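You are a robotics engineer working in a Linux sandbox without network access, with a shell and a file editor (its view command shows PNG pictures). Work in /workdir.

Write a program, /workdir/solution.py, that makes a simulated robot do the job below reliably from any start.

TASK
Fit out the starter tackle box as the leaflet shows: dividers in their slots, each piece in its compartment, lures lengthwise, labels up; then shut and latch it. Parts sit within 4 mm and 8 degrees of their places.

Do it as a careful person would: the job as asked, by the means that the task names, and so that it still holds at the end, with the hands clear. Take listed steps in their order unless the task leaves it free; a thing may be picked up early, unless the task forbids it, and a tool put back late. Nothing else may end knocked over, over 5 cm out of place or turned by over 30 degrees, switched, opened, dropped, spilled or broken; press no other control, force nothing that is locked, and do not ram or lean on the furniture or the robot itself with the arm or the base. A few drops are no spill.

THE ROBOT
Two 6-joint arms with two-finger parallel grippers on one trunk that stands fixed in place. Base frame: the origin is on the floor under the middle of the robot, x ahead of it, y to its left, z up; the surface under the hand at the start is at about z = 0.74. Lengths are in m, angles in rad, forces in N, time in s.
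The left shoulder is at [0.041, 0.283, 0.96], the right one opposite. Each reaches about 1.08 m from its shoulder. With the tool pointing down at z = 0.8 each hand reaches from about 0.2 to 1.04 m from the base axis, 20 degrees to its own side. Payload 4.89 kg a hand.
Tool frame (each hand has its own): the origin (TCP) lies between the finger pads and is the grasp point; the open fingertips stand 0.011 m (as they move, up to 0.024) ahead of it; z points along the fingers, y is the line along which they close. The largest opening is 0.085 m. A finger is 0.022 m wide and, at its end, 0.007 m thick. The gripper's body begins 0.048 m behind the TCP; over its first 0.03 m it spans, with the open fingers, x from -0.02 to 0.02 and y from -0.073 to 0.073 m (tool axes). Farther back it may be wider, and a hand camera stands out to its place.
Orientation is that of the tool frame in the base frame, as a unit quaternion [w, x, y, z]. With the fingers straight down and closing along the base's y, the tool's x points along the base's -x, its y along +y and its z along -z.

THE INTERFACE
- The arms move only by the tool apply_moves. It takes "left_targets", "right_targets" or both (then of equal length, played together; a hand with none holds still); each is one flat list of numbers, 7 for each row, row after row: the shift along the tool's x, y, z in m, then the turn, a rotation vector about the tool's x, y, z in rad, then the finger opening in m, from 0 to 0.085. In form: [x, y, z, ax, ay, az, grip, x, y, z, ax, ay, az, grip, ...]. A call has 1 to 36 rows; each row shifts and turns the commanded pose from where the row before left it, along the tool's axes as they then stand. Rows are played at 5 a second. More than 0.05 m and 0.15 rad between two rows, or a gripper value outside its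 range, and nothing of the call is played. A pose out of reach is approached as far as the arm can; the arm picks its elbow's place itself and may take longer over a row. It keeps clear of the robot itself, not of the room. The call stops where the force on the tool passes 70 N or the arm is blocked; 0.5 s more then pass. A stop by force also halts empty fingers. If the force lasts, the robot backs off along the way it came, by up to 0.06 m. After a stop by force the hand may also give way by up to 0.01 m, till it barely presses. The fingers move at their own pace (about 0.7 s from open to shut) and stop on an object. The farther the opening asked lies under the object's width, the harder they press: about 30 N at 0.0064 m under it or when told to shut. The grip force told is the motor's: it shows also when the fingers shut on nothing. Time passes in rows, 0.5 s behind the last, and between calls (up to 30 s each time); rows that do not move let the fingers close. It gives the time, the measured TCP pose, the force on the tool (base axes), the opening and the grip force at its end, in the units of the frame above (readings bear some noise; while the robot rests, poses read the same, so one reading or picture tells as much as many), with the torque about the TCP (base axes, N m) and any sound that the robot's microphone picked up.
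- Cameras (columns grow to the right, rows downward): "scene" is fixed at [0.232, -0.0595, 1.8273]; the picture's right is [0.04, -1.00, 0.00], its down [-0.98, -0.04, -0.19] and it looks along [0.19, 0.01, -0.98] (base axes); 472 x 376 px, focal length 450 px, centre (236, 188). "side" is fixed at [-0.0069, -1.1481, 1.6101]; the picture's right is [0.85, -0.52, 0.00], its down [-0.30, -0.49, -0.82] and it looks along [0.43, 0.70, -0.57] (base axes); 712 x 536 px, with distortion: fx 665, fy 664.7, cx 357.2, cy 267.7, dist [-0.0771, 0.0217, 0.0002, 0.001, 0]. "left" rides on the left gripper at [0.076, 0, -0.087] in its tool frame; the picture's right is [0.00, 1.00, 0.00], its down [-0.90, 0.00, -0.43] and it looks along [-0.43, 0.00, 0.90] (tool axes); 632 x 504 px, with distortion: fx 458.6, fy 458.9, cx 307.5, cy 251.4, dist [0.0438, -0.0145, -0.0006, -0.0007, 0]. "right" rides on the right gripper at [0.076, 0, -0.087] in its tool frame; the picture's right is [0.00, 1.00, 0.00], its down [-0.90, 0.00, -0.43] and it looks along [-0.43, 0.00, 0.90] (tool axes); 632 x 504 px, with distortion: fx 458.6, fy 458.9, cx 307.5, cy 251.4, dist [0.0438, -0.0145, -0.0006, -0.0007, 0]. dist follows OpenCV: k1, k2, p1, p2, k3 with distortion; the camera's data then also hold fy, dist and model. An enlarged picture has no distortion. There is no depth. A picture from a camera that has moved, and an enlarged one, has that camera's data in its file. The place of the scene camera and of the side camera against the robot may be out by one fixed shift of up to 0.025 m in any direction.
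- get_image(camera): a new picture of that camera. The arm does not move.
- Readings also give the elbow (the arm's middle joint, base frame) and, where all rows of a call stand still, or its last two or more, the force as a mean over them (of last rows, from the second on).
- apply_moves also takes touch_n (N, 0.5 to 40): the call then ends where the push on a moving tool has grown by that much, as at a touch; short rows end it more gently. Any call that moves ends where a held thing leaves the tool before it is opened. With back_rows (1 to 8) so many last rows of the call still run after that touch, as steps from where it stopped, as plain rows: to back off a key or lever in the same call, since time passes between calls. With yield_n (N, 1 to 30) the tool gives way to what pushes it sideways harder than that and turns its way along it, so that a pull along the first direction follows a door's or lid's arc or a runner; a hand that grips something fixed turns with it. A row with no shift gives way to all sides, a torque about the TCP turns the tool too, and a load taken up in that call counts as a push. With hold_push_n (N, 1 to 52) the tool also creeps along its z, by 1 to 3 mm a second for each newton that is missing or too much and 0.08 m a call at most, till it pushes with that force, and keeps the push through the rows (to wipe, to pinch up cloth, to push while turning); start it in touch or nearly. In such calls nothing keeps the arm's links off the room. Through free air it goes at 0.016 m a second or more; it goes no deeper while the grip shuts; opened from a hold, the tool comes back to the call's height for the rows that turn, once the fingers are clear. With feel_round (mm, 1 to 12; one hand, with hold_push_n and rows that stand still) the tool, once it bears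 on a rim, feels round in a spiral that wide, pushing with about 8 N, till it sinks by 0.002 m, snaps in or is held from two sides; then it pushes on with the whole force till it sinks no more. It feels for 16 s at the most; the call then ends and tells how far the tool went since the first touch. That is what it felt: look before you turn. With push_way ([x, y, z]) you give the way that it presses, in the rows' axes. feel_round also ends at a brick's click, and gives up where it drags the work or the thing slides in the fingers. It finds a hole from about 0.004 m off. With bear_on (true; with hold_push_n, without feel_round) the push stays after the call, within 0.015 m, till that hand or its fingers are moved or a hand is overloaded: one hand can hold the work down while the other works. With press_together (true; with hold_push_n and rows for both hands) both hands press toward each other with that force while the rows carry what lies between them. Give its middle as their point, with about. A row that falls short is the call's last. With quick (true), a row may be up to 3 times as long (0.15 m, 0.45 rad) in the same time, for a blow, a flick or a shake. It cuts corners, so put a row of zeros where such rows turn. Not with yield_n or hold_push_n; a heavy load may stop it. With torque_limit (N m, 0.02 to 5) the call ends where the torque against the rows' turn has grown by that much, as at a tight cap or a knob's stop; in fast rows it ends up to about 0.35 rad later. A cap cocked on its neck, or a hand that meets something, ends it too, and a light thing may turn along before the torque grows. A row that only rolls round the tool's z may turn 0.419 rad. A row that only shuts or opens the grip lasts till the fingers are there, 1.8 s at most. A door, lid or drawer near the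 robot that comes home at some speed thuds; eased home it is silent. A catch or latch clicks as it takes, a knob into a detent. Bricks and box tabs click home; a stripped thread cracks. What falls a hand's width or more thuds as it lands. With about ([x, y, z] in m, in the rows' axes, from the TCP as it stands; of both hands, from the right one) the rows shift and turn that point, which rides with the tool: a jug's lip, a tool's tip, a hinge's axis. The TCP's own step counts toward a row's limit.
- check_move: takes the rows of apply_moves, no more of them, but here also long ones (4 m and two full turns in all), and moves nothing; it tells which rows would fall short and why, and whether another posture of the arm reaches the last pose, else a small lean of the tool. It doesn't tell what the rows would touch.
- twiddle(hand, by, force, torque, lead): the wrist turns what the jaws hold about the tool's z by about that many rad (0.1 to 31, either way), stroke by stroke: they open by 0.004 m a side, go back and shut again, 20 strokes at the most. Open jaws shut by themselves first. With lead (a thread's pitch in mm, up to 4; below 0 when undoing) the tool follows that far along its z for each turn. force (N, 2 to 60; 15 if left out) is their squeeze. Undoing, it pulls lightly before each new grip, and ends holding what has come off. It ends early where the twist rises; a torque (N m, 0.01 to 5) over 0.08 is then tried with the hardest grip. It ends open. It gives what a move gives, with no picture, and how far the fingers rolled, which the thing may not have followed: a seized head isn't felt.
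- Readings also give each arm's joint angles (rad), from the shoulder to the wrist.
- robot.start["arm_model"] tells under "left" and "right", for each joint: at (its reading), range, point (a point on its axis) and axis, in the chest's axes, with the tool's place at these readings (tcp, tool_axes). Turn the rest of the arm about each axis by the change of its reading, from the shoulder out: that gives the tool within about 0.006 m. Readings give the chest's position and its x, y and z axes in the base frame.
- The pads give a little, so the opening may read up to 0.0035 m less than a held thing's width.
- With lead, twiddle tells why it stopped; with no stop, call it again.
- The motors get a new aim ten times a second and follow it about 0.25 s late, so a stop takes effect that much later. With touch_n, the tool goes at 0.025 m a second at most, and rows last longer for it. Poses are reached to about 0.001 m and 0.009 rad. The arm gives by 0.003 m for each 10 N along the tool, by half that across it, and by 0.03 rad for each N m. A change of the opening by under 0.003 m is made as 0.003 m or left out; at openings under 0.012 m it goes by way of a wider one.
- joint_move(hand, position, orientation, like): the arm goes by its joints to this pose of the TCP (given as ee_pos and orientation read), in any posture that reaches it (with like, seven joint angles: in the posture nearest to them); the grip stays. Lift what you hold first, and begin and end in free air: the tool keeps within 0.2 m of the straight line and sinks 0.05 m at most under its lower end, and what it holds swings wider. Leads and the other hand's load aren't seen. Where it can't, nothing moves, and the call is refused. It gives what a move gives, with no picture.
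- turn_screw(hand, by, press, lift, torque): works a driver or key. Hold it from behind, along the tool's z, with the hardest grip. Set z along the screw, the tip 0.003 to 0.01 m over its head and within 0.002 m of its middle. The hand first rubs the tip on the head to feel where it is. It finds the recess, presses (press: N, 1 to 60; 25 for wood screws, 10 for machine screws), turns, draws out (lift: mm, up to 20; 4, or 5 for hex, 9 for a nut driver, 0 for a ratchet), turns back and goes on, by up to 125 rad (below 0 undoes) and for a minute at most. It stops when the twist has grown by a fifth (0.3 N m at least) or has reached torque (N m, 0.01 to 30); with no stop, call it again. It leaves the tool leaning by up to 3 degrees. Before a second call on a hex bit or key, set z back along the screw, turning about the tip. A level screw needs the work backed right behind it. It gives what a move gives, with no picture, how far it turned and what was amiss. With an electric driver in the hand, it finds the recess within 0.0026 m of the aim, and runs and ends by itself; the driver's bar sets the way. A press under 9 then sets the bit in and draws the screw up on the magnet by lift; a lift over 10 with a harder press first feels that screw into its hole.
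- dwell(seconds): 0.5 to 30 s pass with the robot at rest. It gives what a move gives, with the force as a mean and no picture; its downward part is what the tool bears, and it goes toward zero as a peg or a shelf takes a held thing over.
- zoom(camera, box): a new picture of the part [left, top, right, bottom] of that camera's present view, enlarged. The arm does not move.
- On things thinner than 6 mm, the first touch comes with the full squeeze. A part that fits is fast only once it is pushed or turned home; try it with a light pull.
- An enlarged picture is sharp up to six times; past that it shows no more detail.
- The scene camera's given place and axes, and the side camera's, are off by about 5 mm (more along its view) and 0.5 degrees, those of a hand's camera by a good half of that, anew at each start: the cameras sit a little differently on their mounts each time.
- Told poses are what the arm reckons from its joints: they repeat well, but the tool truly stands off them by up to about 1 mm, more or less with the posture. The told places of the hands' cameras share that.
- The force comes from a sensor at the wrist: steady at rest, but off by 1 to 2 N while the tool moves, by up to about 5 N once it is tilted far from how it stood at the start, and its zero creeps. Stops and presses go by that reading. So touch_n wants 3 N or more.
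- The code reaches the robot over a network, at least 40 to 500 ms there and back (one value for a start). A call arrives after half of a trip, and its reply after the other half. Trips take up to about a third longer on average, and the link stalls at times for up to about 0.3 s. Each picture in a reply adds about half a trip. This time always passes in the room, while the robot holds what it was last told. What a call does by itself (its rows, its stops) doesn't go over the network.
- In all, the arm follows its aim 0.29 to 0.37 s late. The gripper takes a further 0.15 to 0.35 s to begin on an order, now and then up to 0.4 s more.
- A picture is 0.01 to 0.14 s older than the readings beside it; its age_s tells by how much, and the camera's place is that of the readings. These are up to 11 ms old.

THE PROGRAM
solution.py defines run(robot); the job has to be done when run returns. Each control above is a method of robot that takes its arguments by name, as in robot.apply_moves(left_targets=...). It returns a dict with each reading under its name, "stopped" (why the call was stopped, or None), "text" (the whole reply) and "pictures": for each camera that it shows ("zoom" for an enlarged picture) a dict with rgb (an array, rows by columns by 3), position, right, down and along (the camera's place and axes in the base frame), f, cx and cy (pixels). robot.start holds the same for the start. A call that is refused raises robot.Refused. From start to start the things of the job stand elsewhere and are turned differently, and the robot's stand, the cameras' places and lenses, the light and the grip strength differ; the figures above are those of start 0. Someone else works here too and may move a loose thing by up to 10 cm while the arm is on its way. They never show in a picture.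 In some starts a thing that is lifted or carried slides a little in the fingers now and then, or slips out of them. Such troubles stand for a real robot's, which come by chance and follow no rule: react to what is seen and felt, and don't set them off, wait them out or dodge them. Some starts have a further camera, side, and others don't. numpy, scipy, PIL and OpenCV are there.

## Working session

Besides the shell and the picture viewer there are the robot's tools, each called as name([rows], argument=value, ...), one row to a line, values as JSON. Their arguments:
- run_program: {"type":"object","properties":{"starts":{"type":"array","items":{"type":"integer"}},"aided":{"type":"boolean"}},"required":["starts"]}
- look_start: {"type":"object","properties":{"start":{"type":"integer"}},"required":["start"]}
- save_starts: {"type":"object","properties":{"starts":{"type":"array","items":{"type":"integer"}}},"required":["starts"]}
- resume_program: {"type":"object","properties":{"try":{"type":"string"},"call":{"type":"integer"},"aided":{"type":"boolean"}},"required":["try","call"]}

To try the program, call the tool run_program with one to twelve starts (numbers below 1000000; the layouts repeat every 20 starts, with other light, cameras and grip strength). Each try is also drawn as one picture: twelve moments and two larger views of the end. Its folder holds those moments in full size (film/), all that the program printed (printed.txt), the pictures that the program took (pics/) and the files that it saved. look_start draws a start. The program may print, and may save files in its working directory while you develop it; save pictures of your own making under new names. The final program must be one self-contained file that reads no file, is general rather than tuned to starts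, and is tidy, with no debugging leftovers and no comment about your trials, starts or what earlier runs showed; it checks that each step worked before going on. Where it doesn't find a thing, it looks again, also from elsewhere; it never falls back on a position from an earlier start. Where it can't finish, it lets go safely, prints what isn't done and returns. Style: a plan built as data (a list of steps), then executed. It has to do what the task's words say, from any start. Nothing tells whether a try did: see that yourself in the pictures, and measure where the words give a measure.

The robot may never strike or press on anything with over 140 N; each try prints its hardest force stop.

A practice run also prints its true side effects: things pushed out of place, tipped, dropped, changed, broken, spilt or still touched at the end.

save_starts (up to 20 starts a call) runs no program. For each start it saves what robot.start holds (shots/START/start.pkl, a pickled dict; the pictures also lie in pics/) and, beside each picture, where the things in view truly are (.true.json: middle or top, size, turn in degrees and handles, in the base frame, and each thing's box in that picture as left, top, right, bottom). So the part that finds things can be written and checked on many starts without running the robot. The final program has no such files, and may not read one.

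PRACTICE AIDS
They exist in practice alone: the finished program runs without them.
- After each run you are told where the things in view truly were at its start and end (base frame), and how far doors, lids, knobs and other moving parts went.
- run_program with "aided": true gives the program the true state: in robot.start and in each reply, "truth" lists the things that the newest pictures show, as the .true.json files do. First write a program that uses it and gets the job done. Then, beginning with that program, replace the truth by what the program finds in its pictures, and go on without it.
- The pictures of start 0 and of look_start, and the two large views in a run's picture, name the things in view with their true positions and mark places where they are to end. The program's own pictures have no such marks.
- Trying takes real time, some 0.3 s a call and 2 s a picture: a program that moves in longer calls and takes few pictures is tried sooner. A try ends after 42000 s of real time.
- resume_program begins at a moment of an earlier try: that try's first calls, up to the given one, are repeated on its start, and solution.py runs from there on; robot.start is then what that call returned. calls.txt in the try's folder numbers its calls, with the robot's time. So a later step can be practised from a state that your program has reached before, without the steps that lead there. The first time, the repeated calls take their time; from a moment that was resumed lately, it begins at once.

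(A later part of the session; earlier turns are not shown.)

```bash
cd /workdir && cat src/40_bench.py src/42_lid.py
```

```text
# ---------------------------------------------------------------- looking

class Bench:
    """What is known of the table, and the ways of looking at it. Parts that are `fallen`
    may lie any way up."""

    def __init__(self, robot):
        self.robot, self.arms = robot, Arms(robot)
        self.fix = {hand: np.zeros(6) for hand in HANDS}
        self.wood = dict.fromkeys(HANDS)
        self.table = self.leaflet = self.box = self.rack = self.bar = None
        self.lid, self.fork = LID_OPEN, None
        self.parts, self.seen, self.last_seen, self.overview = dict(PARTS), {}, {}, {}
        self.fallen = set()

    def blocks(self, *left_out, lid=None):
        """Everything that the arms have to keep clear of."""
        blocks = room_blocks(self.table[0].xy[0] - self.table[1][0]) + leaflet_blocks(self.leaflet)
        blocks += box_blocks(self.box, self.lid if lid is None else lid)
        blocks += [upright_block("rack", frame, [*-half, 0], [*half, RACK_TOP])
                   for frame, half in ((self.rack, RACK_HALF), (self.bar, BAR_HALF)) if frame]
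        blocks += [part_block(name, frame) for name, frame in self.seen.items()
                   if name in self.fallen or not self.in_box(frame)]
        return [block for block in blocks if block.name not in left_out]

    def solids(self, *left_out, lid=None):
        """The same, with the box open: its walls and what is in it."""
        inside = [part_block(name, frame) for name, frame in self.seen.items() if name not in left_out]
        return self.blocks("box", *left_out, *self.seen, lid=lid) + wall_blocks(self.box) + inside

    def in_box(self, frame):
        return bool(self.box.covers(frame.origin, BOX_HALF))

    def in_rack(self, frame):
        return bool(self.rack and self.rack.covers(frame.origin, RACK_HALF))

    def ground(self, frame):
        """How high over the table a thing lies at that place."""
        return RACK_TOP if self.in_rack(frame) else FLOOR if self.in_box(frame) else 0.0

    def place(self, name):
        u, v, yaw = PLACES[name]
        return self.box.shifted(u, v, yaw, FLOOR)

    def lose(self, name, frame, fallen=False):
        self.seen.pop(name, None)
        self.last_seen[name] = frame
        if fallen:
            self.fallen.add(name)

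    # ------------------------------------------------------------ getting about

    def go(self, hand, goal, grip=None, rest=2, near=0.02):
        self.arms.travel(hand, goal, self.blocks(), grip, rest, near)

    def park(self, hand):
        busy = self.fork and self.fork.hand == hand
        if not busy and np.linalg.norm((self.arms.aim[hand] - PARK[hand])[:3]) > 0.02:
            self.go(hand, PARK[hand], rest=0)

    def first_clear(self, hand, poses, opening=None):
        """The first of the poses that the hand can get to, if any."""
        blocks = self.blocks()
        return next((tool for tool in poses if self.arms.clearance(hand, tool, blocks, opening)[0] > 0.003
                     and self.arms.route(hand, tool, blocks, opening)), None)

    def free_hands(self, point):
        """The hands that don't hold the lid, the nearer one first."""
        hands = [hand for hand in HANDS if not (self.fork and self.fork.hand == hand)]
        return sorted(hands, key=lambda hand: np.linalg.norm(self.arms.aim[hand][:3] - point))

    # ------------------------------------------------------------ taking pictures

    def picture(self, hand):
        arms = self.arms
        return Picture(self.robot.get_image(camera=hand)["pictures"][hand], arms.measured(hand),
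                       arms.gap(hand), self.fix[hand], arms.load[hand], self.wood[hand])

    def in_sight(self, point, tool):
        """Whether the camera sees the point past the leaflet and the open lid."""
        camera = tool[:3] + tool_axes(tool) @ CAMERA_AT
        line = np.c_[point + np.linspace(0.2, 1, 20)[:, None] * (camera - point), np.full(20, 0.015)]
        return all(gap_to_block(line, block) > 0 for block in self.blocks()
                   if block.name == "leaflet" or (block.name == "lid" and self.lid))

    def view(self, point, distance, pitch=0.3, turn_by=0.0, hand=None, yaw=None):
        """A picture of a point from the clear side that is nearest to `turn_by` off `yaw`,
        or else off the hand's own yaw."""
        for hand in [hand] if hand else self.free_hands(point):
            self.park(other_hand(hand))
            grip = None if self.arms.holds(hand) else 0.085
            swings = [way * (turn_by + more) for more in (0, 0.5, 1, 1.6, 2.4, 3.1) for way in (1, -1)]
            heading = self.arms.aim[hand][5] if yaw is None else yaw
            views = (looking_at(point, distance + farther, heading + swing, max(pitch, slant))
                     for farther, slant in ((0, 0), (0.03, 0.45), (0.08, 0.7), (0.1, 0.95)) for swing in swings)
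            tool = self.first_clear(hand, (tool for tool in views if self.in_sight(point, tool)), opening=grip)
            if tool is not None:
                self.go(hand, tool, grip=grip, near=0.1)
                return self.picture(hand)
        raise Trouble("there is no place to look from")

    def views_of(self, point, distance, pitch, yaws):
        return [self.view(point, distance, pitch, yaw=yaw) for yaw in yaws]

    def views_of_table(self):
        """Each hand's pictures of its half of the table."""
        arms, pictures = self.arms, {hand: [] for hand in HANDS}
        for hand in HANDS if self.box else ():
            self.park(hand)
        for x, *sides, lean in SURVEY:
            paths = {}
            for hand, y in zip(HANDS, sides):
                goal = unwound(hand, pose([x, y, SURVEY_HEIGHT], 0, (lean, 0)))
                risen = moved(arms.aim[hand], [0, 0, SURVEY_HEIGHT - arms.aim[hand][2]])
                paths[hand] = between([arms.aim[hand], risen, goal])
            arms.play(paths, dict.fromkeys(HANDS, 0.085), rest=1)
            for hand in HANDS:
                pictures[hand].append(self.picture(hand))
        return pictures

    def views_under_lid(self):
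        return self.views_of(self.box.world([0, 0.17, 0]), 0.32, 0.8, self.box.yaw - ALL_ROUND[:7:3])

    def mask(self, pictures, *names):
        """Masks out the leaflet, the lid and the things named."""
        for picture, block in product(pictures, self.solids()):
            if block.name in ("leaflet", "lid", *names):
                picture.cover(block, 0.003 if block.name in DIVIDERS else 0.006)
        return pictures

    def hidden(self, picture, points):
        """Which points the rack or the box's walls hide from a picture."""
        def channel(spots):
            return np.round(self.box.local(spots)[..., 1] / CHANNELS["back"] + 2) * self.box.covers(spots, BOX_HALF)

        height = points[..., 2] - TABLE
        behind_rack = self.rack.covers(picture.slide(points, TABLE + RACK_TOP), RACK_HALF - 0.001)
        behind_wall = channel(points) != channel(picture.slide(points, TABLE + RIM))
        return (behind_rack & (height < RACK_TOP - 0.002)) | (behind_wall & (height < RIM))

    def chart(self, pictures):
        """A plan of the table top, to look for things that have no known place."""
        chart = Chart(self.mask(pictures, "latch", *DIVIDERS), self.table[0].xy, self.table[1] + 0.03)
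        chart.wanted = self.table[0].covers(chart.points, self.table[1] - 0.01)
        for name, frame in self.seen.items():
            if name in PIECES:
                chart.rule_out(frame, footprint(name) + 0.008)
        return chart

    # ------------------------------------------------------------ the first look round

    def survey(self):
        """Finds the table, the leaflet and the box."""
        self.overview = self.views_of_table()
        self.wood = {hand: np.median([picture.table for picture in self.overview[hand]], 0) for hand in HANDS}
        chart = Chart(sum(self.overview.values(), []), step=0.004)
        (leaflet, leaflet_score), (box, box_score) = find_leaflet(chart), find_box(chart)
        if leaflet_score < 0.2 or box_score < 0.5:
            raise Trouble("the box or its leaflet is not in sight")
        self.table, self.leaflet, self.box = find_table(chart), leaflet, box

    def take_stock(self):
        """Notes where the parts are."""
        pictures = sum(self.overview.values(), [])
        self.note(self.chart(pictures))
        if self.rack is None or len(self.seen) < len(PARTS):
            self.note(self.chart(pictures + self.views_under_lid()))
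        if self.rack is None:
            self.overview = self.views_of_table()
            raise Trouble("the rack is not in sight")

    def note(self, chart):
        """Notes the things that the chart shows and that have no known place yet."""
        if self.rack is None:
            rack, score = find_wooden(chart, RACK_HALF)
            if score > 0.2:
                self.rack = rack
                self.seen.update({name: rack.shifted((k - 2.5) * RACK_PITCH, 0, np.pi / 2, RACK_FLOOR)
                                  for k, name in enumerate(DIVIDERS)})
        for name, part in PIECES.items():
            frame, score = (None, 0) if name in self.seen else find_part(chart, part)
            if score > 0.3:
                showing = [picture for picture in chart.pictures if picture.sample(frame.origin[None])[1][0]]
                if part.kind == "lure" and showing:
                    frame, _ = fit_upright(showing, part, frame, 0.012)
                self.seen[name] = frame
                chart.rule_out(frame, footprint(name) + 0.008)
        if self.rack and self.bar is None:
            chart.rule_out(self.rack, RACK_HALF + 0.04)
            bar, score = find_wooden(chart, BAR_HALF)
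            self.bar = bar if score > 0.3 else None

    def calibrate(self, hand):
        self.park(other_hand(hand))
        views = [pose(self.box.world([*-0.02 * unit(yaw), 0.15]), self.box.yaw + yaw)
                 for yaw in np.arange(4) * np.pi / 2]
        views = sorted((unwound(hand, view) for view in views), key=lambda view: view[5])
        views.insert(2, moved(views[1], spin(views[1][5]) @ [0, 0.05, 0.10]))
        pictures = []
        for view in views:
            view = self.first_clear(hand, [view, moved(view, [0, 0, 0.04])])
            if view is not None:
                self.go(hand, view, grip=0.085)
                pictures.append(self.picture(hand))
        fix, box, agreeing = calibrate(pictures, self.box)
        if agreeing < 0.7:
            self.seek_box(hand)
            raise Trouble(f"the {hand} camera's views of the box do not agree")
        self.fix[hand], self.box = fix, box
        for picture in self.overview[hand]:
            picture.correct(fix)

    # ------------------------------------------------------------ keeping track of box and rack

    def take_along(self, is_inside, start, end):
        """Moves the parts in the box, or in the rack, from one frame to another."""
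        for name, frame in self.seen.items():
            if is_inside(frame):
                self.seen[name] = frame.carried(start, end)

    def move_box(self, box):
        self.take_along(self.in_box, self.box, box)
        self.box = box

    def move_rack(self, rack):
        self.take_along(self.in_rack, self.rack, rack)
        self.rack = rack

    def seek_rack(self):
        """Finds the rack anew in case it has been moved."""
        chart = Chart([self.view(self.rack.origin, 0.46, 0.1)], self.rack.xy, (0.25, 0.25))
        rack, score = find_wooden(chart, RACK_HALF)
        if score > 0.3 and np.linalg.norm(rack.xy - self.rack.xy) > 0.012:
            self.move_rack(rack.shifted(0, 0, np.pi * (np.cos(rack.yaw - self.rack.yaw) < 0)))

    def follow_box(self, picture, reach=0.005):
        """Updates the box's pose from a picture, if that shows it near where it was."""
        box = fit_box(picture, self.box, reach) if self.lid else fit_shut_box(picture, self.box, reach)
        if box:
            self.move_box(box)
        return box is not None

    def seek_box(self, hand):
        """Finds the box roughly after it has been moved."""
        chart = Chart([self.view(self.box.origin, 0.46, 0.1, hand=hand)], self.box.xy, (0.3, 0.3))
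        box, score = find_box(chart, self.box.yaw + np.arange(-1, 1, 0.03))
        if score > 0.5:
            self.move_box(box)

    def check_box(self, hand, reach=0.005):
        """Updates the box's pose, from where the hand is if it can; gives the picture that shows it."""
        picture = self.picture(hand)
        return picture if self.follow_box(picture, reach) else self.look_at_box(hand)

    def look_at_box(self, hand=None):
        """Finds the box anew from above; gives the picture that shows it."""
        for attempt in range(4):
            from_latch = None if self.lid else self.box.yaw + np.pi / 2
            picture = self.view(self.box.world([0, -0.01, 0]), 0.28, 0.3, 0.6 * (attempt % 2), hand, from_latch)
            if self.follow_box(picture, 0.012) and self.follow_box(picture, 0.003):
                return picture
            if attempt == 1:
                self.seek_box(hand)
        raise Trouble("the box does not look as it should")

    # ------------------------------------------------------------ keeping track of the parts

    def locate(self, name, pictures, frame, reach):
        """Notes a part's pose if the pictures show it upright near `frame`."""
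        part = self.parts[name]
        found = recognise(pictures, shaded(part) if name in PIECES and self.in_box(frame) else part, frame, reach)
        if found and name in DIVIDERS and name not in self.last_seen:
            self.move_rack(self.rack.carried(frame, found))
        if found:
            self.seen[name] = found
        return found is not None

    def examine_upright(self, name, frame):
        part, pictures = self.parts[name], []
        for turn_by in (0.0, 1.6, 1.6):
            pictures.append(self.view(centre_of(part, frame), 0.25, 0.1, turn_by))
            if self.in_box(frame) and not self.follow_box(pictures[-1]):
                self.look_at_box()
            enough = part.kind == "tin" or len(pictures) > 1
            if enough and self.locate(name, pictures[-2:], frame, 0.014):
                return True
        return False

    def examine_all_round(self, name, frame):
        if self.in_box(frame):
            self.look_at_box()
        pictures = self.views_of(frame.origin, 0.24, 0.3 if self.in_box(frame) else 0.6, frame.yaw + ALL_ROUND[1::3])
        for picture in pictures:
            picture.hides = self.hidden
        if name in PIECES:
            solids = self.solids("leaflet", "lid", "latch")
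            self.parts[name], found = fit_fallen(self.mask(pictures), self.parts[name], frame, solids, self.ground)
        else:
            lump = carve(self.mask(pictures, "latch", *DIVIDERS), GLARING, frame)
            found = len(lump) > 100 and fit_divider(pictures, lump, self.ground(Frame(*lump.mean(0)[:2], 0)))
        if found:
            self.seen[name] = found
        return bool(found)

    def examine(self, name, frame):
        """Looks closely at a place from several sides, and notes the part if it is there."""
        frame = Frame(*frame.xy, frame.yaw, self.ground(frame))
        if name in DIVIDERS or name in self.fallen:
            return self.examine_all_round(name, frame)
        return self.examine_upright(name, frame)

    def pick_out(self, name, pictures):
        """Examines the likeliest places for a part in the pictures until it is found."""
        chart, looks = self.chart(pictures), [PARTS[name]]
        if name in self.fallen and PARTS[name].kind == "tin":
            looks += [PARTS[name]._replace(colours=(colour,)) for colour in ("white", "dark")]
        for _ in range(3):
            frame, score = max((find_part(chart, look) for look in looks), key=lambda match: match[1])
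            if score < 0.25:
                break
            if self.examine(name, frame):
                return True
            chart.rule_out(frame, footprint(name) + 0.008)
        return False

    def search(self, name):
        """Finds a part that is not where it was: near that place first, then everywhere."""
        last = self.last_seen.get(name)
        halves = [self.box.shifted(u, 0) for u in (-0.055, 0.055)] * (name in self.fallen and name in PIECES)
        if last:
            near = [last] + [half for half in halves if np.linalg.norm(half.xy - last.xy) < 0.2]
            if any(self.examine(name, frame) for frame in near):
                return
            if self.pick_out(name, self.views_of(last.origin, 0.38, 0.15, ALL_ROUND[:4:3])):
                return
        if not (self.pick_out(name, sum(self.views_of_table().values(), []))
                or self.pick_out(name, self.views_under_lid())):
            self.fallen.add(name)
            raise Trouble(f"the {name} is nowhere to be seen")
# ---------------------------------------------------------------- the lid and its latch

class LidWork(Bench):
    """The lid is guided by a tab that lies loosely between the fingers."""

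    def forks(self, hands, angle):
        """The ways of guiding the lid to an angle, best first."""
        blocks, found = self.blocks("lid", "box", "latch"), []
        for rank, (low, high) in enumerate(FORK_LEANS):
            for hand, side, flip in product(hands, (-1, 1), (0, 1)):
                fork = Fork(hand, side, flip, low, high)
                poses, _ = fork_track(self.box, fork, np.linspace(LID_OPEN, angle, 9))
                poses = np.r_[[backed(poses[0], 0.05)], poses, [backed(poses[-1], 0.03)]]
                gap = self.arms.clearance(hand, poses, blocks, 0.03, PARK[other_hand(hand)]).min()
                if gap > 0.003:
                    found.append((min(gap, 0.02) * 50 - 0.4 * rank, fork))
        return [fork for _, fork in sorted(found, key=lambda entry: -entry[0])]

    def take_lid(self, angle, fork=None):
        """Takes the lid in a way that allows it to be guided to the angle."""
        fork = fork or next(iter(self.forks(HANDS, angle)), None)
        if fork is None:
            raise Trouble("no hand can guide the lid")
        self.look_at_box(fork.hand)
        (tool,), (opening,) = fork_track(self.box, fork, [max(self.lid, 0.02)])
        self.go(fork.hand, backed(tool, 0.045), grip=opening, rest=0)
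        tool[5] = self.arms.aim[fork.hand][5]
        self.fork = fork
        if self.arms.line(fork.hand, tool, step=0.005, touch_n=4):
            self.leave_lid()
            raise Trouble("the fingers met the lid")

    def swing_lid(self, angle):
        hand = self.fork.hand
        step = 0.07 if max(angle, self.lid) > 0.3 else 0.012
        angles = np.linspace(self.lid, angle, int(abs(angle - self.lid) / step) + 2)[1:]
        poses, openings = fork_track(self.box, self.fork, angles)
        poses[:, 5] = self.arms.aim[hand][5] + wrap(poses[:, 5] - self.arms.aim[hand][5])
        stopped = self.arms.play({hand: poses}, {hand: openings}, rest=1)
        self.lid = angles[np.linalg.norm((poses - self.arms.aim[hand])[:, :3], axis=1).argmin()]
        if stopped:
            raise Trouble("the lid did not swing freely")

    def hold_lid(self, angle, fork=None, lowest=None):
        """Brings the lid to an angle, and sees that it has come along."""
        self.take_lid(angle if lowest is None else lowest, fork)
        self.swing_lid(angle)
        if lid_rating(self.picture(self.fork.hand), self.box, angle) < 0.2:
            raise Trouble("the lid did not come along")

    def leave_lid(self):
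        """Draws the fingers off the tab; the lid is then either shut or laid back."""
        hand, self.fork = self.fork.hand, None
        self.arms.line(hand, backed(self.arms.aim[hand], 0.045), step=0.012)
        self.lid = LID_OPEN if self.lid > 0.3 else 0.0

    def lay_lid_back(self):
        if self.fork:
            hand = self.fork.hand
            self.park(other_hand(hand))
            self.swing_lid(LID_OPEN)
            self.leave_lid()
            self.park(hand)

    def shut_lid(self):
        if self.lid:
            self.hold_lid(1.0, lowest=0.0)
            self.swing_lid(0.2)
            self.swing_lid(0.01)
            self.leave_lid()
        self.look_at_box()

    def choose_latching(self):
        blocks, rated = self.blocks("box", "latch", "lid", "table"), []
        for hand, u, quarter, flip in product(HANDS, (0, -0.015, 0.015), range(4), (0, 1)):
            track, backing = flap_track(self.box, hand, u, quarter), backing_pose(self.box, other_hand(hand), flip)
            pushed = np.r_[track[::4], [moved(track[0], -0.006 * self.box.axes[:, 1])]]
            gap = min(self.arms.clearance(hand, pushed, blocks, 0, backing).min(),
                      self.arms.clearance(other_hand(hand), backing, blocks, 0.07, track[-1]).min())
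            rated.append((min(gap, 0.025) - 0.4 * abs(u), gap, hand, track, backing))
        _, gap, hand, track, backing = max(rated, key=lambda entry: entry[0])
        if gap < -0.005:
            raise Trouble("there is no room for both hands at the latch")
        return hand, track, backing

    def press_latch(self, hand, track):
        """Feels for the flap's end, rolls the flap up and pushes it till it clicks."""
        arms, inward = self.arms, self.box.axes[:, 1]
        self.go(hand, moved(track[0], -0.005 * inward + [0, 0, 0.06]), grip=0.0, rest=0)
        arms.line(hand, moved(track[0], -0.005 * inward), step=0.005, touch_n=4)
        if arms.line(hand, moved(track[0], 0.006 * inward), step=0.001, touch_n=3):
            track[:, :3] += ((arms.aim[hand] - track[0])[:3] @ inward) * inward
        track[:, :3] += 0.002 * inward
        arms.line(hand, *track[:14], step=0.004, rest=1)
        arms.line(hand, moved(arms.aim[hand], -0.006 * inward), moved(track[-1], -0.012 * inward))
        arms.line(hand, moved(track[-1], -0.002 * inward), step=0.003, rest=1)
        for _ in range(12):
            if "click" in arms.reading["text"] or np.linalg.norm(arms.force(hand)) > 55:
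                break
            arms.line(hand, moved(arms.aim[hand], 0.002 * inward), rest=1)
        # The fingers come clear before they rise, or they would lift the box and drop it.
        arms.line(hand, moved(track[-1], -0.012 * inward), step=0.002, rest=1)
        arms.rise(hand, 0.05)

    def latch(self):
        """One hand stands behind the box while the other presses the latch."""
        if is_latched(self.look_at_box(), self.box):
            return
        hand, track, backing = self.choose_latching()
        backer, behind = other_hand(hand), moved(backing, 0.005 * self.box.axes[:, 1])
        self.park(hand)
        self.go(backer, moved(behind, [0, 0, 0.04]), grip=0.07, rest=0)
        try:
            self.arms.line(backer, behind, backing, step=0.005, touch_n=4)
            self.press_latch(hand, track)
        finally:
            self.arms.line(backer, behind, moved(behind, [0, 0, 0.06]))
        if not is_latched(self.look_at_box(hand), self.box):
            raise Trouble("the latch has not taken")
```

```bash
cd /workdir && cat src/44_job.py
```

```text
# ---------------------------------------------------------------- picking parts up

class Picking(LidWork):
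    """`grasp` tells what a hand holds, and `load` how that was picked. `misses` lists the
    grasps and checks that have failed on parts as they lie now."""

    def __init__(self, robot):
        super().__init__(robot)
        self.grasp = self.load = None
        self.misses = []

    def ways(self, name):
        return ways_to_hold(self.parts[name], self.seen[name])

    def over(self, grasp, rise):
        """A pose on the way out from a grasp: straight off the part first, then straight up."""
        shape, frame = self.ways(grasp.name)[grasp.way]
        off = rise if shape.kind == "divider" else min(rise, shape.depth + 0.004)
        tool = grasp_pose(shape, frame, grasp.turn, grasp.lean)
        return unwound(grasp.hand, moved(tool, off * frame.axes[:, 2] + (rise - off) * UP))

    # ------------------------------------------------------------ choosing a grasp

    def room(self, hand, poses, blocks, opening, partner=None):
        """How clear the hand is in all the poses, of things and of its own limits."""
        partner = PARK[other_hand(hand)] if partner is None else partner
        gap = self.arms.clearance(hand, poses, blocks, opening, partner).min()
        return min(gap, 0.02, 0.13 * arm_shape(hand, poses)[0].min())

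    def grasp_room(self, grasp, opening=None, with_route=False):
        """How clear the hand is on its way down to a part, by default with the least opening.
        There is no room at all if the part would be lifted against something."""
        name, hand, frame = grasp.name, grasp.hand, self.seen[grasp.name]
        opening = opening or self.openings(grasp)[-1]
        poses = np.array([self.over(grasp, rise) for rise in (0, 0.035, HOVER)])
        partner = fork_track(self.box, grasp.fork, [grasp.lid])[0][0] if grasp.fork else PARK[other_hand(hand)]
        if with_route and not self.arms.route(hand, poses[-1], self.blocks(lid=grasp.lid), opening, partner):
            return -1.0
        rising = placed(load_shape(PARTS[name], frame, poses[0]), stacked(poses[0], *np.linspace(0.01, HOVER, 5)))
        overhead = [block for block in self.blocks(lid=grasp.lid) if block.name in ("lid", "leaflet")]
        if min(gap_to_block(rising, block).min() for block in overhead) < 0.002:
            return -1.0
        # Beside a wall of the box the fingers may pass more closely.
        if self.box.covers(frame.origin, BOX_HALF + 0.01):
            return 0.002 + self.room(hand, poses, self.solids(name, "table", lid=grasp.lid), opening, partner)
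        left_out = name, "table", "rack" if self.in_rack(frame) else None
        return self.room(hand, poses, self.blocks(*left_out, lid=grasp.lid), opening, partner)

    def openings(self, grasp):
        """Openings for the way down to a part, from the usual one to the least."""
        shape, frame = self.ways(grasp.name)[grasp.way]
        return np.linspace(open_width(shape), shape.width + (0.004 if self.in_box(frame) else 0.008), 4)

    def opening(self, grasp):
        """The widest opening that leaves ample room, or nearly as much as the least one does."""
        wanted = min(0.009, self.grasp_room(grasp) - 0.001)
        return next(opening for opening in self.openings(grasp) if self.grasp_room(grasp, opening) >= wanted)

    def release_rooms(self, grasp):
        """How clear the hand is over the part's place, for each turn that it may have there."""
        part, rooms = PARTS[grasp.name], {}
        blocks = self.blocks(grasp.name, "table", "box", "latch", lid=LID_OPEN)
        for turn_by in place_turns(part, grasp.turn, grasp.lean):
            tool = grasp_pose(part, self.place(grasp.name), turn_by, grasp.lean)
            rooms[turn_by] = self.room(grasp.hand, stacked(tool, 0.025, 0.05, 0.11), blocks, release_width(part))
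        return rooms

    def placing_grasps(self, name):
        """The grasps with which a part can be put into its place, and their merits."""
        options = []
        for hand, lean in product(HANDS, LEANS):
            grasps = [Grasp(name, hand, turn_by, lean) for turn_by in grasp_turns(PARTS[name])]
            rooms = [max(self.release_rooms(grasp).values(), default=0) for grasp in grasps[:2]]
            options += [(room - 0.07 * abs(lean), grasp) for grasp, room in zip(grasps, cycle(rooms)) if room > 0.002]
        return options

    def best_grasp(self, options, least_room):
        """The best option with that much room, if any; the other hand holds the lid away if it must."""
        for angle in (None, *np.radians([60, 45, 30])):
            grasps = options
            if angle:
                forks = {hand: self.forks([other_hand(hand)], angle)[:4] for hand in HANDS}
                grasps = [(merit, grasp._replace(fork=fork, lid=angle))
                          for merit, grasp in options for fork in forks[grasp.hand]]
            rated = [(self.grasp_room(grasp), merit, grasp) for merit, grasp in grasps]
            rated.sort(key=lambda entry: -entry[0] - entry[1])
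            for grasp in [grasp for room, _, grasp in rated if room > least_room][:8]:
                if self.grasp_room(grasp, with_route=True):
                    return grasp
        return None

    def passing_grasps(self, name, able):
        """The grasps that merely lift a part, and their merits; the hands `able` can place it."""
        options = []
        for way, (shape, frame) in enumerate(self.ways(name)):
            merit = -0.02 * way - 0.12 * abs(frame.axes[2, 1])
            for hand, lean, turn_by in product(HANDS, LEANS, grasp_turns(shape)):
                placer = hand if shape.remedy == SET_ASIDE else other_hand(hand)
                options.append((merit + 0.04 * (placer in able) - 0.07 * abs(lean), Grasp(name, hand, turn_by, lean, way)))
        return options

    def choose_grasp(self, name, least_rooms):
        """A grasp that takes a part to its place, or else one that only lifts it; else None."""
        shape, frame = self.ways(name)[0]
        placing = self.placing_grasps(name)
        passing = self.passing_grasps(name, {grasp.hand for _, grasp in placing})
        for options, least_room in product((passing,) if shape.remedy else (placing, passing), least_rooms):
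            options = [(merit - 0.01 * frame.xy[1] * mirror(grasp.hand)[1] - 0.02 * self.misses.count(grasp[:5]), grasp)
                       for merit, grasp in options]
            grasp = self.best_grasp(options, least_room)
            if grasp:
                return grasp
        return None

    # ------------------------------------------------------------ taking hold

    def aim_at(self, grasp, reach):
        """Corrects the pose of an upright part from where the hand is, unless the box's walls
        are in the way."""
        name, before = grasp.name, self.seen[grasp.name]
        if not before.upright or self.in_box(before):
            return
        if not self.locate(name, [self.picture(grasp.hand)], before, reach) and name not in self.fallen:
            self.arms.line(grasp.hand, self.over(grasp, HOVER))
            if name in DIVIDERS and name not in self.last_seen:
                self.seek_rack()
            self.lose(name, self.seen[name])
            raise Trouble(f"the {name} is no longer where it was")
        if abs(wrap(self.seen[name].yaw - before.yaw)) > 0.5 and PARTS[name].kind == "lure":
            raise Trouble(f"the {name} lies the other way round")

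    def close_in(self, grasp):
        """Brings the open fingers to just over a part. A divider shows best from the side."""
        hand, (shape, frame) = grasp.hand, self.ways(grasp.name)[grasp.way]
        down, offsets = self.over(grasp, 0), product((-0.03, 0), (0.03, -0.03)) if shape.kind == "divider" else ()
        lookout = self.first_clear(hand, [moved(down, tool_axes(down) @ [*offset, -HOVER]) for offset in offsets])
        self.go(hand, self.over(grasp, HOVER) if lookout is None else lookout, grip=self.opening(grasp))
        self.aim_at(grasp, 0.014)
        top = max(shape.height + 0.006, (RIM + 0.004 - frame.level) * self.in_box(frame), 0.015)
        above = top - tip_height(shape)
        self.arms.line(hand, self.over(grasp, 0.05), self.over(grasp, above), rest=2)
        if shape.kind != "divider":
            self.aim_at(grasp, 0.005)
            self.arms.line(hand, self.over(grasp, above))

    def take_hold(self, grasp, shape):
        """Lowers the fingers round a part and shuts them; tells whether they are on it."""
        arms, hand, down = self.arms, grasp.hand, self.over(grasp, 0)
        opening, slack = arms.grip[hand], 0.006 if shape.kind in ("plate", "wheel", "pinch") else 0.002
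        stopped = arms.line(hand, self.over(grasp, shape.depth + 0.004), down, step=0.005, touch_n=4)
        if stopped and arms.aim[hand][2] > down[2] + slack:
            return False
        arms.set_grip(hand, shut_width(shape))
        if arms.holds(hand) and arms.gap(hand) < shape.width + 0.004:
            return True
        arms.set_grip(hand, opening)
        return False

    def pick(self, grasp):
        arms, name, hand = self.arms, grasp.name, grasp.hand
        if grasp.fork:
            self.hold_lid(grasp.lid, grasp.fork)
        self.park(other_hand(hand))
        self.close_in(grasp)
        (shape, _), frame = self.ways(name)[grasp.way], self.seen[name]
        off, lifted, hover = (self.over(grasp, rise) for rise in (shape.depth + 0.004, 0.025, HOVER))
        held, tool = self.take_hold(grasp, shape), arms.measured(hand)
        if held and not arms.line(hand, off, lifted, step=0.008):
            arms.line(hand, hover, step=0.02, rest=1)
        if held and arms.holds(hand):
            self.lose(name, frame)
            # In the box a divider shows too little to be held exactly enough for its slot.
            roughly = shape.kind == "divider" and self.in_box(frame)
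            self.take_load(grasp, Load(shape._replace(remedy=SET_ASIDE) if roughly else shape, frame, tool))
            self.lay_lid_back()
            return
        arms.line(hand, hover, step=0.012)
        if shape.remedy or not held:
            self.misses.append(grasp[:5])
        # A divider that slips in the rack most likely stands there still.
        in_slot = held and name in DIVIDERS and frame.upright and self.in_rack(frame)
        self.lose(name, frame, fallen=not in_slot)
        if in_slot:
            self.seen[name] = frame
        raise Trouble(f"the {name} has not come along" if held else f"the fingers missed the {name}")

    def forget_misses(self, name):
        self.misses = [miss for miss in self.misses if miss[0] != name]

    def take_load(self, grasp, load):
        self.grasp, self.load = grasp, load
        self.arms.load[grasp.hand] = load_shape(PARTS[grasp.name], load.frame, load.tool)

    def forget_load(self):
        self.arms.load[self.grasp.hand] = NO_LOAD
        self.forget_misses(self.grasp.name)
        self.grasp = self.load = None

    def check_load(self):
        """Notes it if the part is no longer between the fingers."""
        if self.grasp and not self.arms.holds(self.grasp.hand):
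            name, hand = self.grasp[:2]
            below = Frame(*self.arms.aim[hand][:2], self.arms.aim[hand][5])
            self.lose(name, below.shifted(0, 0, 0, self.ground(below)), fallen=True)
            self.forget_load()
            raise Trouble(f"the {name} has slipped out")

    def free_spots(self):
        """Places on the table that are well clear of everything, from its middle outward."""
        points = self.table[0].world(grid(*self.table[1] - 0.07, 0.03, 0.02)).reshape(-1, 3)
        points = points[gap_to_blocks(points[:, None], self.blocks("table")) > 0.075]
        return sorted(points[:, :2], key=lambda point: np.hypot(point[0] - 0.5, point[1]))[:60]

    def set_aside(self):
        """Sets the held part down on a free spot, and sees how it has come to lie."""
        (name, hand, turn_by, lean), shape = self.grasp[:4], self.load.shape
        self.park(other_hand(hand))
        for spot, yaw in product(self.free_spots(), ALL_ROUND[::3]):
            frame = Frame(*spot, yaw)
            above, down = stacked(unwound(hand, grasp_pose(shape, frame, turn_by, lean)), 0.06, 0)
            if self.first_clear(hand, [above]) is not None:
                self.go(hand, above)
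                self.check_load()
                self.arms.line(hand, down, step=0.005, touch_n=4)
                self.arms.set_grip(hand, release_width(shape))
                self.forget_load()
                self.arms.rise(hand, 0.05, step=0.012)
                self.fallen.discard(name)
                self.lose(name, frame, fallen=bool(shape.remedy))
                self.examine(name, frame)
                return
        raise Trouble(f"there is no free spot for the {name}")

    # ------------------------------------------------------------ turning a fallen part up

    def choose_meeting(self):
        """The other hand's grasp, and the poses of both hands as it takes the held part over."""
        name, giver = self.grasp[:2]
        part, taker, blocks = PARTS[name], other_hand(giver), self.blocks()
        options = [(merit, grasp) for merit, grasp in self.placing_grasps(name) if grasp.hand == taker]
        lean = max(options)[1].lean if options else 0
        best = (0.0, None)
        for frame in meeting_frames(part, taker):
            give = carried(self.load.tool, self.load.frame, frame)
            giving = self.room(giver, np.array([give, backed(give, 0.06)]), blocks, self.arms.gap(giver))
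            for turn_by in grasp_turns(part) if giving > best[0] else ():
                take = grasp_pose(part, frame, turn_by, lean)
                poses = np.array([backed(take, distance) for distance in (0, 0.04, 0.08)])
                taking = self.room(taker, poses, blocks, open_width(part), give)
                merit = min(giving, taking) - 0.0005 * (np.hypot(*give[3:5]) ** 2 + np.hypot(*take[3:5]) ** 2)
                if merit > best[0]:
                    best = merit, (Grasp(name, taker, turn_by, lean), frame, give, take)
        return best[1]

    def see_held_divider(self, frame):
        """Where the divider between the two hands truly is."""
        pictures = [self.picture(hand) for hand in HANDS]
        found = polish(pictures, GLARING, fit_part(pictures, GLARING, frame, LOOSE)[0], LOOSE)
        return found if rating_of(pictures, GLARING, found) > 0.45 else frame

    def hand_over(self):
        """The other hand takes the held part by its top, if the hands can meet."""
        arms, (name, giver) = self.arms, self.grasp[:2]
        arms.load[giver] = NO_LOAD
        self.load = self.load._replace(shape=self.load.shape._replace(remedy=SET_ASIDE))
        meeting = self.choose_meeting()
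        if meeting is None:
            return
        grasp, frame, give, take = meeting
        part, taker = PARTS[name], grasp.hand
        self.park(taker)
        self.go(giver, give)
        self.go(taker, backed(take, 0.08), grip=open_width(part))
        self.check_load()
        if part is DIVIDER:
            frame = self.see_held_divider(frame)
        take = grasp_pose(part, frame, grasp.turn, grasp.lean)
        take[5] = arms.aim[taker][5] + wrap(take[5] - arms.aim[taker][5])
        arms.line(taker, backed(take, 0.06))
        if arms.line(taker, backed(take, 0.025), step=0.012) or arms.line(taker, take, step=0.005, touch_n=4):
            arms.line(taker, backed(take, 0.08), step=0.012)
            raise Trouble(f"the {taker} hand met something beside the {name}")
        arms.set_grip(taker, shut_width(part))
        if not arms.holds(taker):
            arms.line(taker, backed(take, 0.08), step=0.012)
            raise Trouble(f"the {taker} hand has not got the {name}")
        arms.set_grip(giver, min(0.085, arms.gap(giver) + 0.02))
        arms.line(giver, backed(arms.aim[giver], 0.06), step=0.012)
        # A tin is not held exactly enough now to go straight into its compartment.
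        self.take_load(grasp, Load(part if name in DIVIDERS else part._replace(remedy=SET_ASIDE), frame, take))
        self.park(giver)
```

```bash
cd /workdir && cat src/46_job.py src/50_plan.py; cat dev/a2.py
```

```text
# ---------------------------------------------------------------- putting parts down

class Job(Picking):
    """Takes the parts to their places."""

    def over_place(self, turn_by, rise):
        name, hand, _, lean = self.grasp[:4]
        return unwound(hand, moved(grasp_pose(PARTS[name], self.place(name), turn_by, lean), [0, 0, rise]))

    def bring_over_place(self, rise):
        """Carries the held part to over its place; gives the hand's turn against the place."""
        arms, hand = self.arms, self.grasp.hand
        self.park(other_hand(hand))
        rooms = self.release_rooms(self.grasp)
        goals = {turn_by: self.over_place(turn_by, rise) for turn_by in rooms if rooms[turn_by] > 0}
        for turn_by in sorted(goals, key=lambda key: 0.001 * abs(goals[key][5] - arms.aim[hand][5]) - rooms[key]):
            if arms.route(hand, goals[turn_by], self.blocks()):
                self.go(hand, goals[turn_by])
                self.check_box(hand)
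                if np.linalg.norm(self.over_place(turn_by, rise) - arms.aim[hand]) > 0.03:
                    self.go(hand, self.over_place(turn_by, rise))
                return turn_by
        name = self.grasp.name
        self.set_aside()
        raise Trouble(f"the {hand} hand cannot take the {name} to its place")

    def thread_divider(self, turn_by):
        """Brings the held divider's foot into its slot, feeling round if it stands on the ribs."""
        arms, hand = self.arms, self.grasp.hand
        stopped = arms.line(hand, self.over_place(turn_by, 0.023), step=0.0015, touch_n=9)
        self.check_load()
        if stopped:
            arms.feel_in(hand)

    def put(self):
        """Lowers the held part into its place and lets go once it is down."""
        arms, (name, hand, _, lean) = self.arms, self.grasp[:4]
        part = PARTS[name]
        above, drop = RIM + 0.006 - FLOOR, drop_height(part, lean)
        turn_by = self.bring_over_place(above + 0.052)
        arms.line(hand, self.over_place(turn_by, above), step=0.025, rest=2)
        self.check_load()
        if part is DIVIDER:
            self.thread_divider(turn_by)
        down = self.over_place(turn_by, drop - 0.0003)
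        arms.line(hand, np.r_[arms.aim[hand][:2], down[2:]], step=0.004, touch_n=9 if part is DIVIDER else 5)
        self.check_load()
        short = (arms.measured(hand) - down)[2]
        # A divider that is well in its slot is pressed home later; pulled, it might lift the box.
        if short > (0.026 if part is DIVIDER else 0.009):
            arms.rise(hand, above - drop - short, step=0.007)
            self.set_aside()
            raise Trouble(f"the {name} does not go into its place")
        arms.set_grip(hand, release_width(part))
        self.forget_load()
        self.fallen.discard(name)
        self.seen[name] = self.place(name)
        arms.rise(hand, max(above - drop - 0.002, 0.01), step=0.007)
        arms.rise(hand, 0.05, rest=2)

    # ------------------------------------------------------------ checking and putting right

    def touch_down(self, name, points, yaws, opening, shift=(0, 0, 0)):
        """Lowers the fingers onto a part till they touch, at the first of the points from which
        they can go on by `shift`. Gives the hand, and how far over the point it stopped."""
        blocks = self.solids(name, "table")
        for hand in self.free_hands(points[0]):
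            self.park(other_hand(hand))
            for lean, point in product(LEANS, points):
                tools = [unwound(hand, fingertip_pose(point, yaw, lean)) for yaw in yaws]
                for tool in sorted(tools, key=lambda tool: abs(tool[5] - self.arms.aim[hand][5])):
                    above = moved(tool, [0, 0, max(TABLE + RIM - point[2], 0) + 0.04])
                    if (self.room(hand, np.array([above, tool, moved(tool, shift)]), blocks, opening) > 0.002
                            and self.first_clear(hand, [above], opening=opening) is not None):
                        self.arms.set_grip(hand, opening)
                        self.go(hand, above, rest=1)
                        if not self.arms.line(hand, moved(tool, [0, 0, 0.003]), step=0.004, touch_n=3):
                            self.arms.line(hand, moved(tool, [0, 0, -0.005]), step=0.001, touch_n=3)
                        return hand, (self.arms.measured(hand) - tool)[2]
        raise Trouble(f"no fingertip can get onto the {name}")

    def press_divider(self, name):
        """Presses a divider home if it stands proud; tells whether its top is just under the rim."""
        place, opening = self.place(name), release_width(DIVIDER)
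        beside = place.world([0, opening / 2 + 0.0035, DIVIDER.height])
        hand, height = self.touch_down(name, [beside], place.yaw + ALL_ROUND[::6], opening)
        if 0.002 < height < 0.028:
            before = self.arms.measured(hand)[2]
            self.arms.rise(hand, -height, step=0.002, touch_n=15)
            height += self.arms.measured(hand)[2] - before
        self.arms.rise(hand, 0.04)
        return abs(height) < 0.003

    def shows_in_slot(self, name, yaw):
        picture = self.view(self.place(name).world([0, 0, DIVIDER.height]), 0.24, 0.5, yaw=yaw)
        self.follow_box(picture)
        return slot_error(picture, self.place(name)) < 0.0022

    def check_divider(self, name):
        """A divider is home if it feels level with the rim and, from a side, shows in its slot."""
        self.fallen.discard(name)
        hand = self.free_hands(self.box.origin)[0]
        self.check_box(hand, 0.009)
        sides = sorted(self.box.yaw + ALL_ROUND[::6], key=lambda yaw: abs(wrap(yaw - self.arms.aim[hand][5])))
        if not (self.press_divider(name) and any(self.shows_in_slot(name, yaw) for yaw in sides)):
            self.misses.append((name, "check"))
            self.lose(name, self.place(name), fallen=True)
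            raise Trouble(f"the {name} does not stand in its slot")
        self.seen[name] = self.place(name)

    def misfit(self, name):
        """The shift that would bring a part to its place, and the turn that lays a lure lengthwise."""
        frame, place = self.seen[name], self.place(name)
        return np.r_[place.xy - frame.xy, 0], wrap(2 * (place.yaw - frame.yaw)) / 2 * (PARTS[name].kind == "lure")

    def near_place(self, name):
        frame, reach = self.seen[name], 0.024 if name in PIECES else 0.0025
        down = frame.level < (0.01 if name in PIECES else RIM / 2)
        return frame.upright and down and np.linalg.norm(self.misfit(name)[0]) < reach

    def drag(self, name, shift, turn_by):
        """Draws a part along with the fingertips. A ball rolls half as far as they go, and
        soon out from under them."""
        arms, part, frame = self.arms, self.parts[name], self.seen[name]
        top, way = summit(part, frame), shift / (np.linalg.norm(shift) + 1e-9)
        if part.kind == "ball":
            shift = 1.7 * way * min(np.linalg.norm(shift), 0.008)
        else:
            shift = shift + (spin(turn_by) - np.eye(3)) @ (top - centre_of(part, frame))
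        points = [top + ahead * way for ahead in (0.002, 0.005, 0.008)]
        hand, _ = self.touch_down(name, points, self.box.yaw + ALL_ROUND[::3], 0.002, shift)
        pressed = moved(arms.aim[hand], [0, 0, -0.0012])
        arms.line(hand, pressed, pressed + np.r_[shift, 0, 0, turn_by], step=0.001, swing=0.03)
        arms.rise(hand, 0.01, step=0.003)
        arms.rise(hand, 0.04)

    def make_room(self, name):
        """Draws a part away from what is close round it; tells whether there was any room to gain."""
        part, frame, blocks = self.parts[name], self.seen[name], self.solids(name, "table")
        turning = part.kind in ("lure", "divider")

        def crowding(change):
            points = changed(part, frame, np.r_[change[:2], 0, 0, 0, change[2] * turning]).world(surface(part))
            gaps = np.array([gap_to_blocks(points, [block]) for block in blocks])
            off_table = abs(self.table[0].local(points.mean(0))[:2]) - self.table[1] + 0.06
            return np.r_[np.exp(-gaps / 0.02), 50 * np.maximum(off_table, 0), change * [4, 4, 0.1]]

        change = least_squares(crowding, np.zeros(3), x_scale=[0.01, 0.01, 0.2]).x
        if np.linalg.norm(change * [1, 1, 0.03]) < 0.003:
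            return False
        self.drag(name, np.r_[change[:2], 0], change[2])
        self.forget_misses(name)
        self.lose(name, frame, fallen=True)
        return True

    def take_up(self, name):
        """Picks a part, making room round it if the fingers need that."""
        stubborn = sum(miss[0] == name for miss in self.misses) > 1
        grasp = None if stubborn else self.choose_grasp(name, (0.004, 0.0005))
        movable = name in PIECES or not self.seen[name].upright
        if grasp is None and movable and self.make_room(name):
            raise Trouble(f"the {name} had to be drawn clear")
        grasp = grasp or self.choose_grasp(name, (0.0005, -0.004))
        if grasp is None:
            raise Trouble(f"no hand can take the {name}")
        self.pick(grasp)

    def check_piece(self, name):
        """Looks at a piece in its compartment, and brings it to the middle."""
        self.fallen.discard(name)
        for _ in range(4):
            self.lose(name, self.seen[name])
            if not (self.examine(name, self.last_seen[name]) and self.near_place(name)):
                self.lose(name, self.place(name), fallen=True)
                break
            shift, turn_by = self.misfit(name)
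            if np.linalg.norm(shift) < 0.003 and abs(turn_by) < 0.1:
                return
            grasp = self.best_grasp(self.placing_grasps(name), 0.002) if PARTS[name].kind == "ball" else None
            if grasp:
                self.pick(grasp)
                self.put()
            else:
                self.drag(name, shift, turn_by)
            self.seen[name] = self.place(name)
        raise Trouble(f"the {name} does not sit in its place")

    def stow(self, name):
        """Takes a part from wherever it is to its place."""
        if self.grasp is None:
            if name not in self.seen:
                self.search(name)
            if not self.near_place(name) or self.misses.count((name, "check")) > 1:
                self.take_up(name)
        if self.grasp and self.load.shape.remedy == HAND_OVER:
            self.hand_over()
        if self.grasp and self.load.shape.remedy:
            self.set_aside()
            raise Trouble(f"the {name} has to be taken up anew")
        if self.grasp:
            self.put()
        (self.check_piece if name in PIECES else self.check_divider)(name)

    # ------------------------------------------------------------ carrying out a step

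    def tried(self, what, action, *arguments):
        """Runs an action; if it fails, prints why. Tells whether it worked."""
        try:
            action(*arguments)
            return True
        except Exception as trouble:
            print(f"{what}: {trouble}")
            return False

    def carry_out(self, step):
        self.check_load()
        self.lay_lid_back()
        getattr(self, step.action)(*step.arguments)

    def attempt(self, step):
        """Carries out a step, trying again after trouble; tells whether it is done."""
        if any(self.tried(describe(step), self.carry_out, step) for _ in range(TRIES)):
            return True
        self.let_go()
        return False

    def let_go(self):
        """Lays the lid back, sets down what is held and takes the hands away."""
        self.tried("let go", self.check_load)
        self.tried("let go", self.lay_lid_back)
        if self.grasp:
            self.tried("let go", self.set_aside)
        for hand in HANDS if self.box else ():
            self.tried("let go", self.park, hand)


# ---------------------------------------------------------------- the plan

def slot(channel, number):
    return SLOTS[number], CHANNELS[channel], np.pi / 2


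def compartment(channel, left, right):
    """The middle between two slots; 0 and 5 are the side walls."""
    ends = {0: WALL - BOX_HALF[0] - 0.001, **SLOTS, 5: BOX_HALF[0] - WALL + 0.001}
    return (ends[left] + ends[right]) / 2, CHANNELS[channel], 0.0


PLACES = {
    "divider 1": slot("back", 1), "divider 2": slot("back", 4),
    "divider 3": slot("middle", 1), "divider 4": slot("middle", 3),
    "divider 5": slot("front", 2), "divider 6": slot("front", 4),
    "leader spool": compartment("back", 0, 1), "split shot tin": compartment("back", 4, 5),
    "bead jar": compartment("middle", 0, 1), "hook tin": compartment("front", 4, 5),
    "popper": compartment("back", 1, 4), "green crankbait": compartment("middle", 3, 5),
    "purple crankbait": compartment("front", 0, 2),
    "bobber": compartment("middle", 1, 3), "sinker": compartment("front", 2, 4),
}

Step = namedtuple("Step", "action arguments", defaults=[()])
TRIES, ROUNDS = 9, 2

# Stage after stage; within a stage the order is free, so a step that fails comes again later.
PLAN = [
    [Step("survey")],
    [Step("calibrate", (hand,)) for hand in HANDS],
    [Step("take_stock")],
    [Step("stow", (name,)) for name in DIVIDERS],
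    [Step("stow", (name,)) for name in PLACES if name in PIECES],
    # Stowing a piece that is in its place only checks it once more.
    [Step("stow", (name,)) for name in reversed(PLACES) if name in PIECES],
    [Step("shut_lid")],
    [Step("latch")],
]


def describe(step):
    return " ".join([step.action.replace("_", " "), *step.arguments])


def run(robot):
    job = Job(robot)
    for number, steps in enumerate(PLAN):
        for _ in range(ROUNDS):
            steps = [step for step in steps if not job.attempt(step)]
        if steps:
            undone = dict.fromkeys(map(describe, sum(PLAN[number + 1:], steps)))
            print("Not done:", ", ".join(undone))
            return
    job.let_go()
    print("The box is fitted out, shut and latched.")


import pickle, traceback, inspect, builtins
EV=open('events.txt','w')
def print(*a): builtins.print(*a,file=EV,flush=True)
np.set_printoptions(precision=1,suppress=True,linewidth=170)
def named(truth):
    out={}; k=1; c=0
    for t in truth:
        n=t['name']
        if n=='divider': n=f'divider {k}'; k+=1
        elif n=='crankbait': n=('green crankbait','purple crankbait')[c]; c+=1
        elif n.endswith('tackle box'): n='box'
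        elif 'sinker' in n: n='sinker'
        out[n]=t
    return out
def tframe(t): return Frame(*t['centre'][:2],np.radians(t['yaw']))
LOG=[]; Plain=Job
class Job(Plain):
    tag=''; truth={}
    def __init__(self,robot):
        job=self
        class R:
            def __getattr__(s,n): return getattr(robot,n)
            def apply_moves(s,**k):
                r=robot.apply_moves(**k)
                if r['stopped'] and 'as was asked' not in r['stopped']: print('  %.0f STOP'%r['time'],r['stopped'][:110])
                for l in r['text'].split('\n'):
                    if 'heard' in l: print('  %.0f'%r['time'],l)
                return r
            def get_image(s,**k):
                r=robot.get_image(**k); job.rawpic=r['pictures'][k['camera']]; job.raw=r.get('truth',[]); job.truth=named(job.raw); return r
        super().__init__(R())
    def now(self): return '  %.0f'%self.arms.reading['time']
    def picture(self,hand):
        p=super().picture(hand); d=dict(self.rawpic); st=[f.function for f in inspect.stack()[1:6] if f.function not in('view','<listcomp>','views_of')]
        d['rgb']=cv2.imencode('.jpg',d['rgb'][...,::-1],[cv2.IMWRITE_JPEG_QUALITY,95,cv2.IMWRITE_JPEG_SAMPLING_FACTOR,cv2.IMWRITE_JPEG_SAMPLING_FACTOR_444])[1]
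        LOG.append(dict(name=st[0],by=st[1],part=self.tag,hand=hand,pic=d,truth=self.raw,tool=p.tool,gap=self.arms.gap(hand),fix=self.fix[hand],load=self.arms.load[hand],wood=self.wood[hand],seen={n:(f.origin,f.axes) for n,f in self.seen.items()},time=self.arms.reading['time'],lid=self.lid,rack=self.rack and (*self.rack.xy,self.rack.yaw),box=self.box and (*self.box.xy,self.box.yaw)))
        return p
    def attempt(self,step):
        self.tag=step.arguments[0] if step.arguments else step.action; print('%.0f >'%self.arms.reading['time'],describe(step))
        ok=super().attempt(step)
        if 'box' in self.truth and self.tag in PIECES and self.tag in self.truth:
            B=tframe(self.truth['box']); t=self.truth[self.tag]; print('  RESULT',self.tag,(B.local(t['centre'])[:2]-PLACES[self.tag][:2])*1e3,'yaw %.0f tilt %.0f'%(np.degrees(wrap(np.radians(t['yaw'])-B.yaw)),t['tilt']),'boxerr',B.local(self.box.origin)[:2]*1e3)
        if step.action=='take_stock' and self.box: print('  seen',len(self.seen),'rack',self.rack and self.rack.xy*1e3,'bar',self.bar and self.bar.xy*1e3)
        pickle.dump(dict(table=self.table and (self.table[0].xy,self.table[1]),leaflet=self.leaflet and (*self.leaflet.xy,self.leaflet.yaw)),open('room.pkl','wb'))
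        return ok
    def carry_out(self,step):
        try: super().carry_out(step)
        except Trouble: raise
        except Exception: print('  Error',traceback.format_exc()[-600:]); raise
    def hand_over(self):
        print(self.now(),'hand over'); super().hand_over(); self.picture(self.grasp.hand); self.inhand()
    def see_held_divider(self,frame):
        f=super().see_held_divider(frame); t=min([t for t in self.raw if t['name']=='divider'],key=lambda t:np.linalg.norm(t['centre']-MEETING))
        print('  held: before',(centre_of(DIVIDER,frame)-t['centre'])@frame.axes*1e3,'after',(centre_of(DIVIDER,f)-t['centre'])@frame.axes*1e3,'turn',np.degrees(Rotation.from_matrix(frame.axes.T@f.axes).as_rotvec())); return f
    def inhand(self):
        g=self.grasp; tool=self.arms.measured(g.hand); c=[t for t in self.raw if np.linalg.norm(t['centre']-tool[:3])<.06]
        if c: print('  inhand',(c[0]['centre']-tool[:3])@tool_axes(tool)*1e3,'tilt',c[0]['tilt'],'tool %.0f'%np.degrees(np.hypot(*tool[3:5])))
    def examine_all_round(self,name,frame):
        ok=super().examine_all_round(name,frame); D=[t for t in self.raw if t['name']=='divider'] if name in DIVIDERS else [self.truth[name]] if name in self.truth else []
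        if ok and D:
            f=self.seen[name]; c=centre_of(PARTS[name],f); t=min(D,key=lambda t:np.linalg.norm(t['centre']-c)); e=(c-t['centre'])*1e3
            print(self.now(),'ALLERR' if np.linalg.norm(e)>4 else 'all',name,e,'tilt %.0f true %.0f'%(np.degrees(np.arccos(f.axes[2,2])),t['tilt']),'box',self.box.local(c)*1e3,self.ways(name)[0][0].kind)
        else: print(self.now(),'MISS all',name,'at',self.box.local(frame.origin)*1e3,'true',[(self.box.local(t['centre'])*1e3,t['tilt']) for t in D if name in PIECES])
        return ok
    def pick(self,g):
        print(self.now(),'pick',g.hand,self.ways(g.name)[g.way][0].kind,g.way,'lean',g.lean,g.fork and round(np.degrees(g.lid)) or '','room %.1f'%(self.grasp_room(g)*1e3)); super().pick(g)
    def drag(self,name,shift,turn_by):
        print(self.now(),'drag',name,shift@self.box.axes*1e3,'%.0f'%np.degrees(turn_by)); super().drag(name,shift,turn_by)
    def set_aside(self):
        print(self.now(),'set aside'); super().set_aside()
    def locate(self,name,pictures,frame,reach):
        ok=super().locate(name,pictures,frame,reach)
        if not ok: print(self.now(),'MISS',name,len(pictures))
        elif name in PIECES and name in self.truth:
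            e=(self.seen[name].xy-self.truth[name]['centre'][:2])*1e3
            if np.linalg.norm(e)>2.5: print(self.now(),'LOCERR',name,e,len(pictures))
        return ok
    def follow_box(self,picture,reach=.005):
        old=self.box; ok=super().follow_box(picture,reach); d=np.linalg.norm(old.xy-self.box.xy)
        if not ok or d>.002: print(self.now(),'BOX',ok,'%.1f'%(d*1e3),inspect.stack()[1].function)
        return ok
    def touch_down(self,*a):
        r=super().touch_down(*a); print(self.now(),'touch %.1f'%(r[1]*1e3)); return r
_se=slot_error
def slot_error(p,f):
    e=_se(p,f)
    if e>.001: print('  slot error %.1f'%(e*1e3))
    return e
_run=run
def run(robot):
    try: _run(robot)
    except Exception: print(traceback.format_exc()); builtins.print('CRASH')
    pickle.dump(LOG,open('log.pkl','wb'))
```

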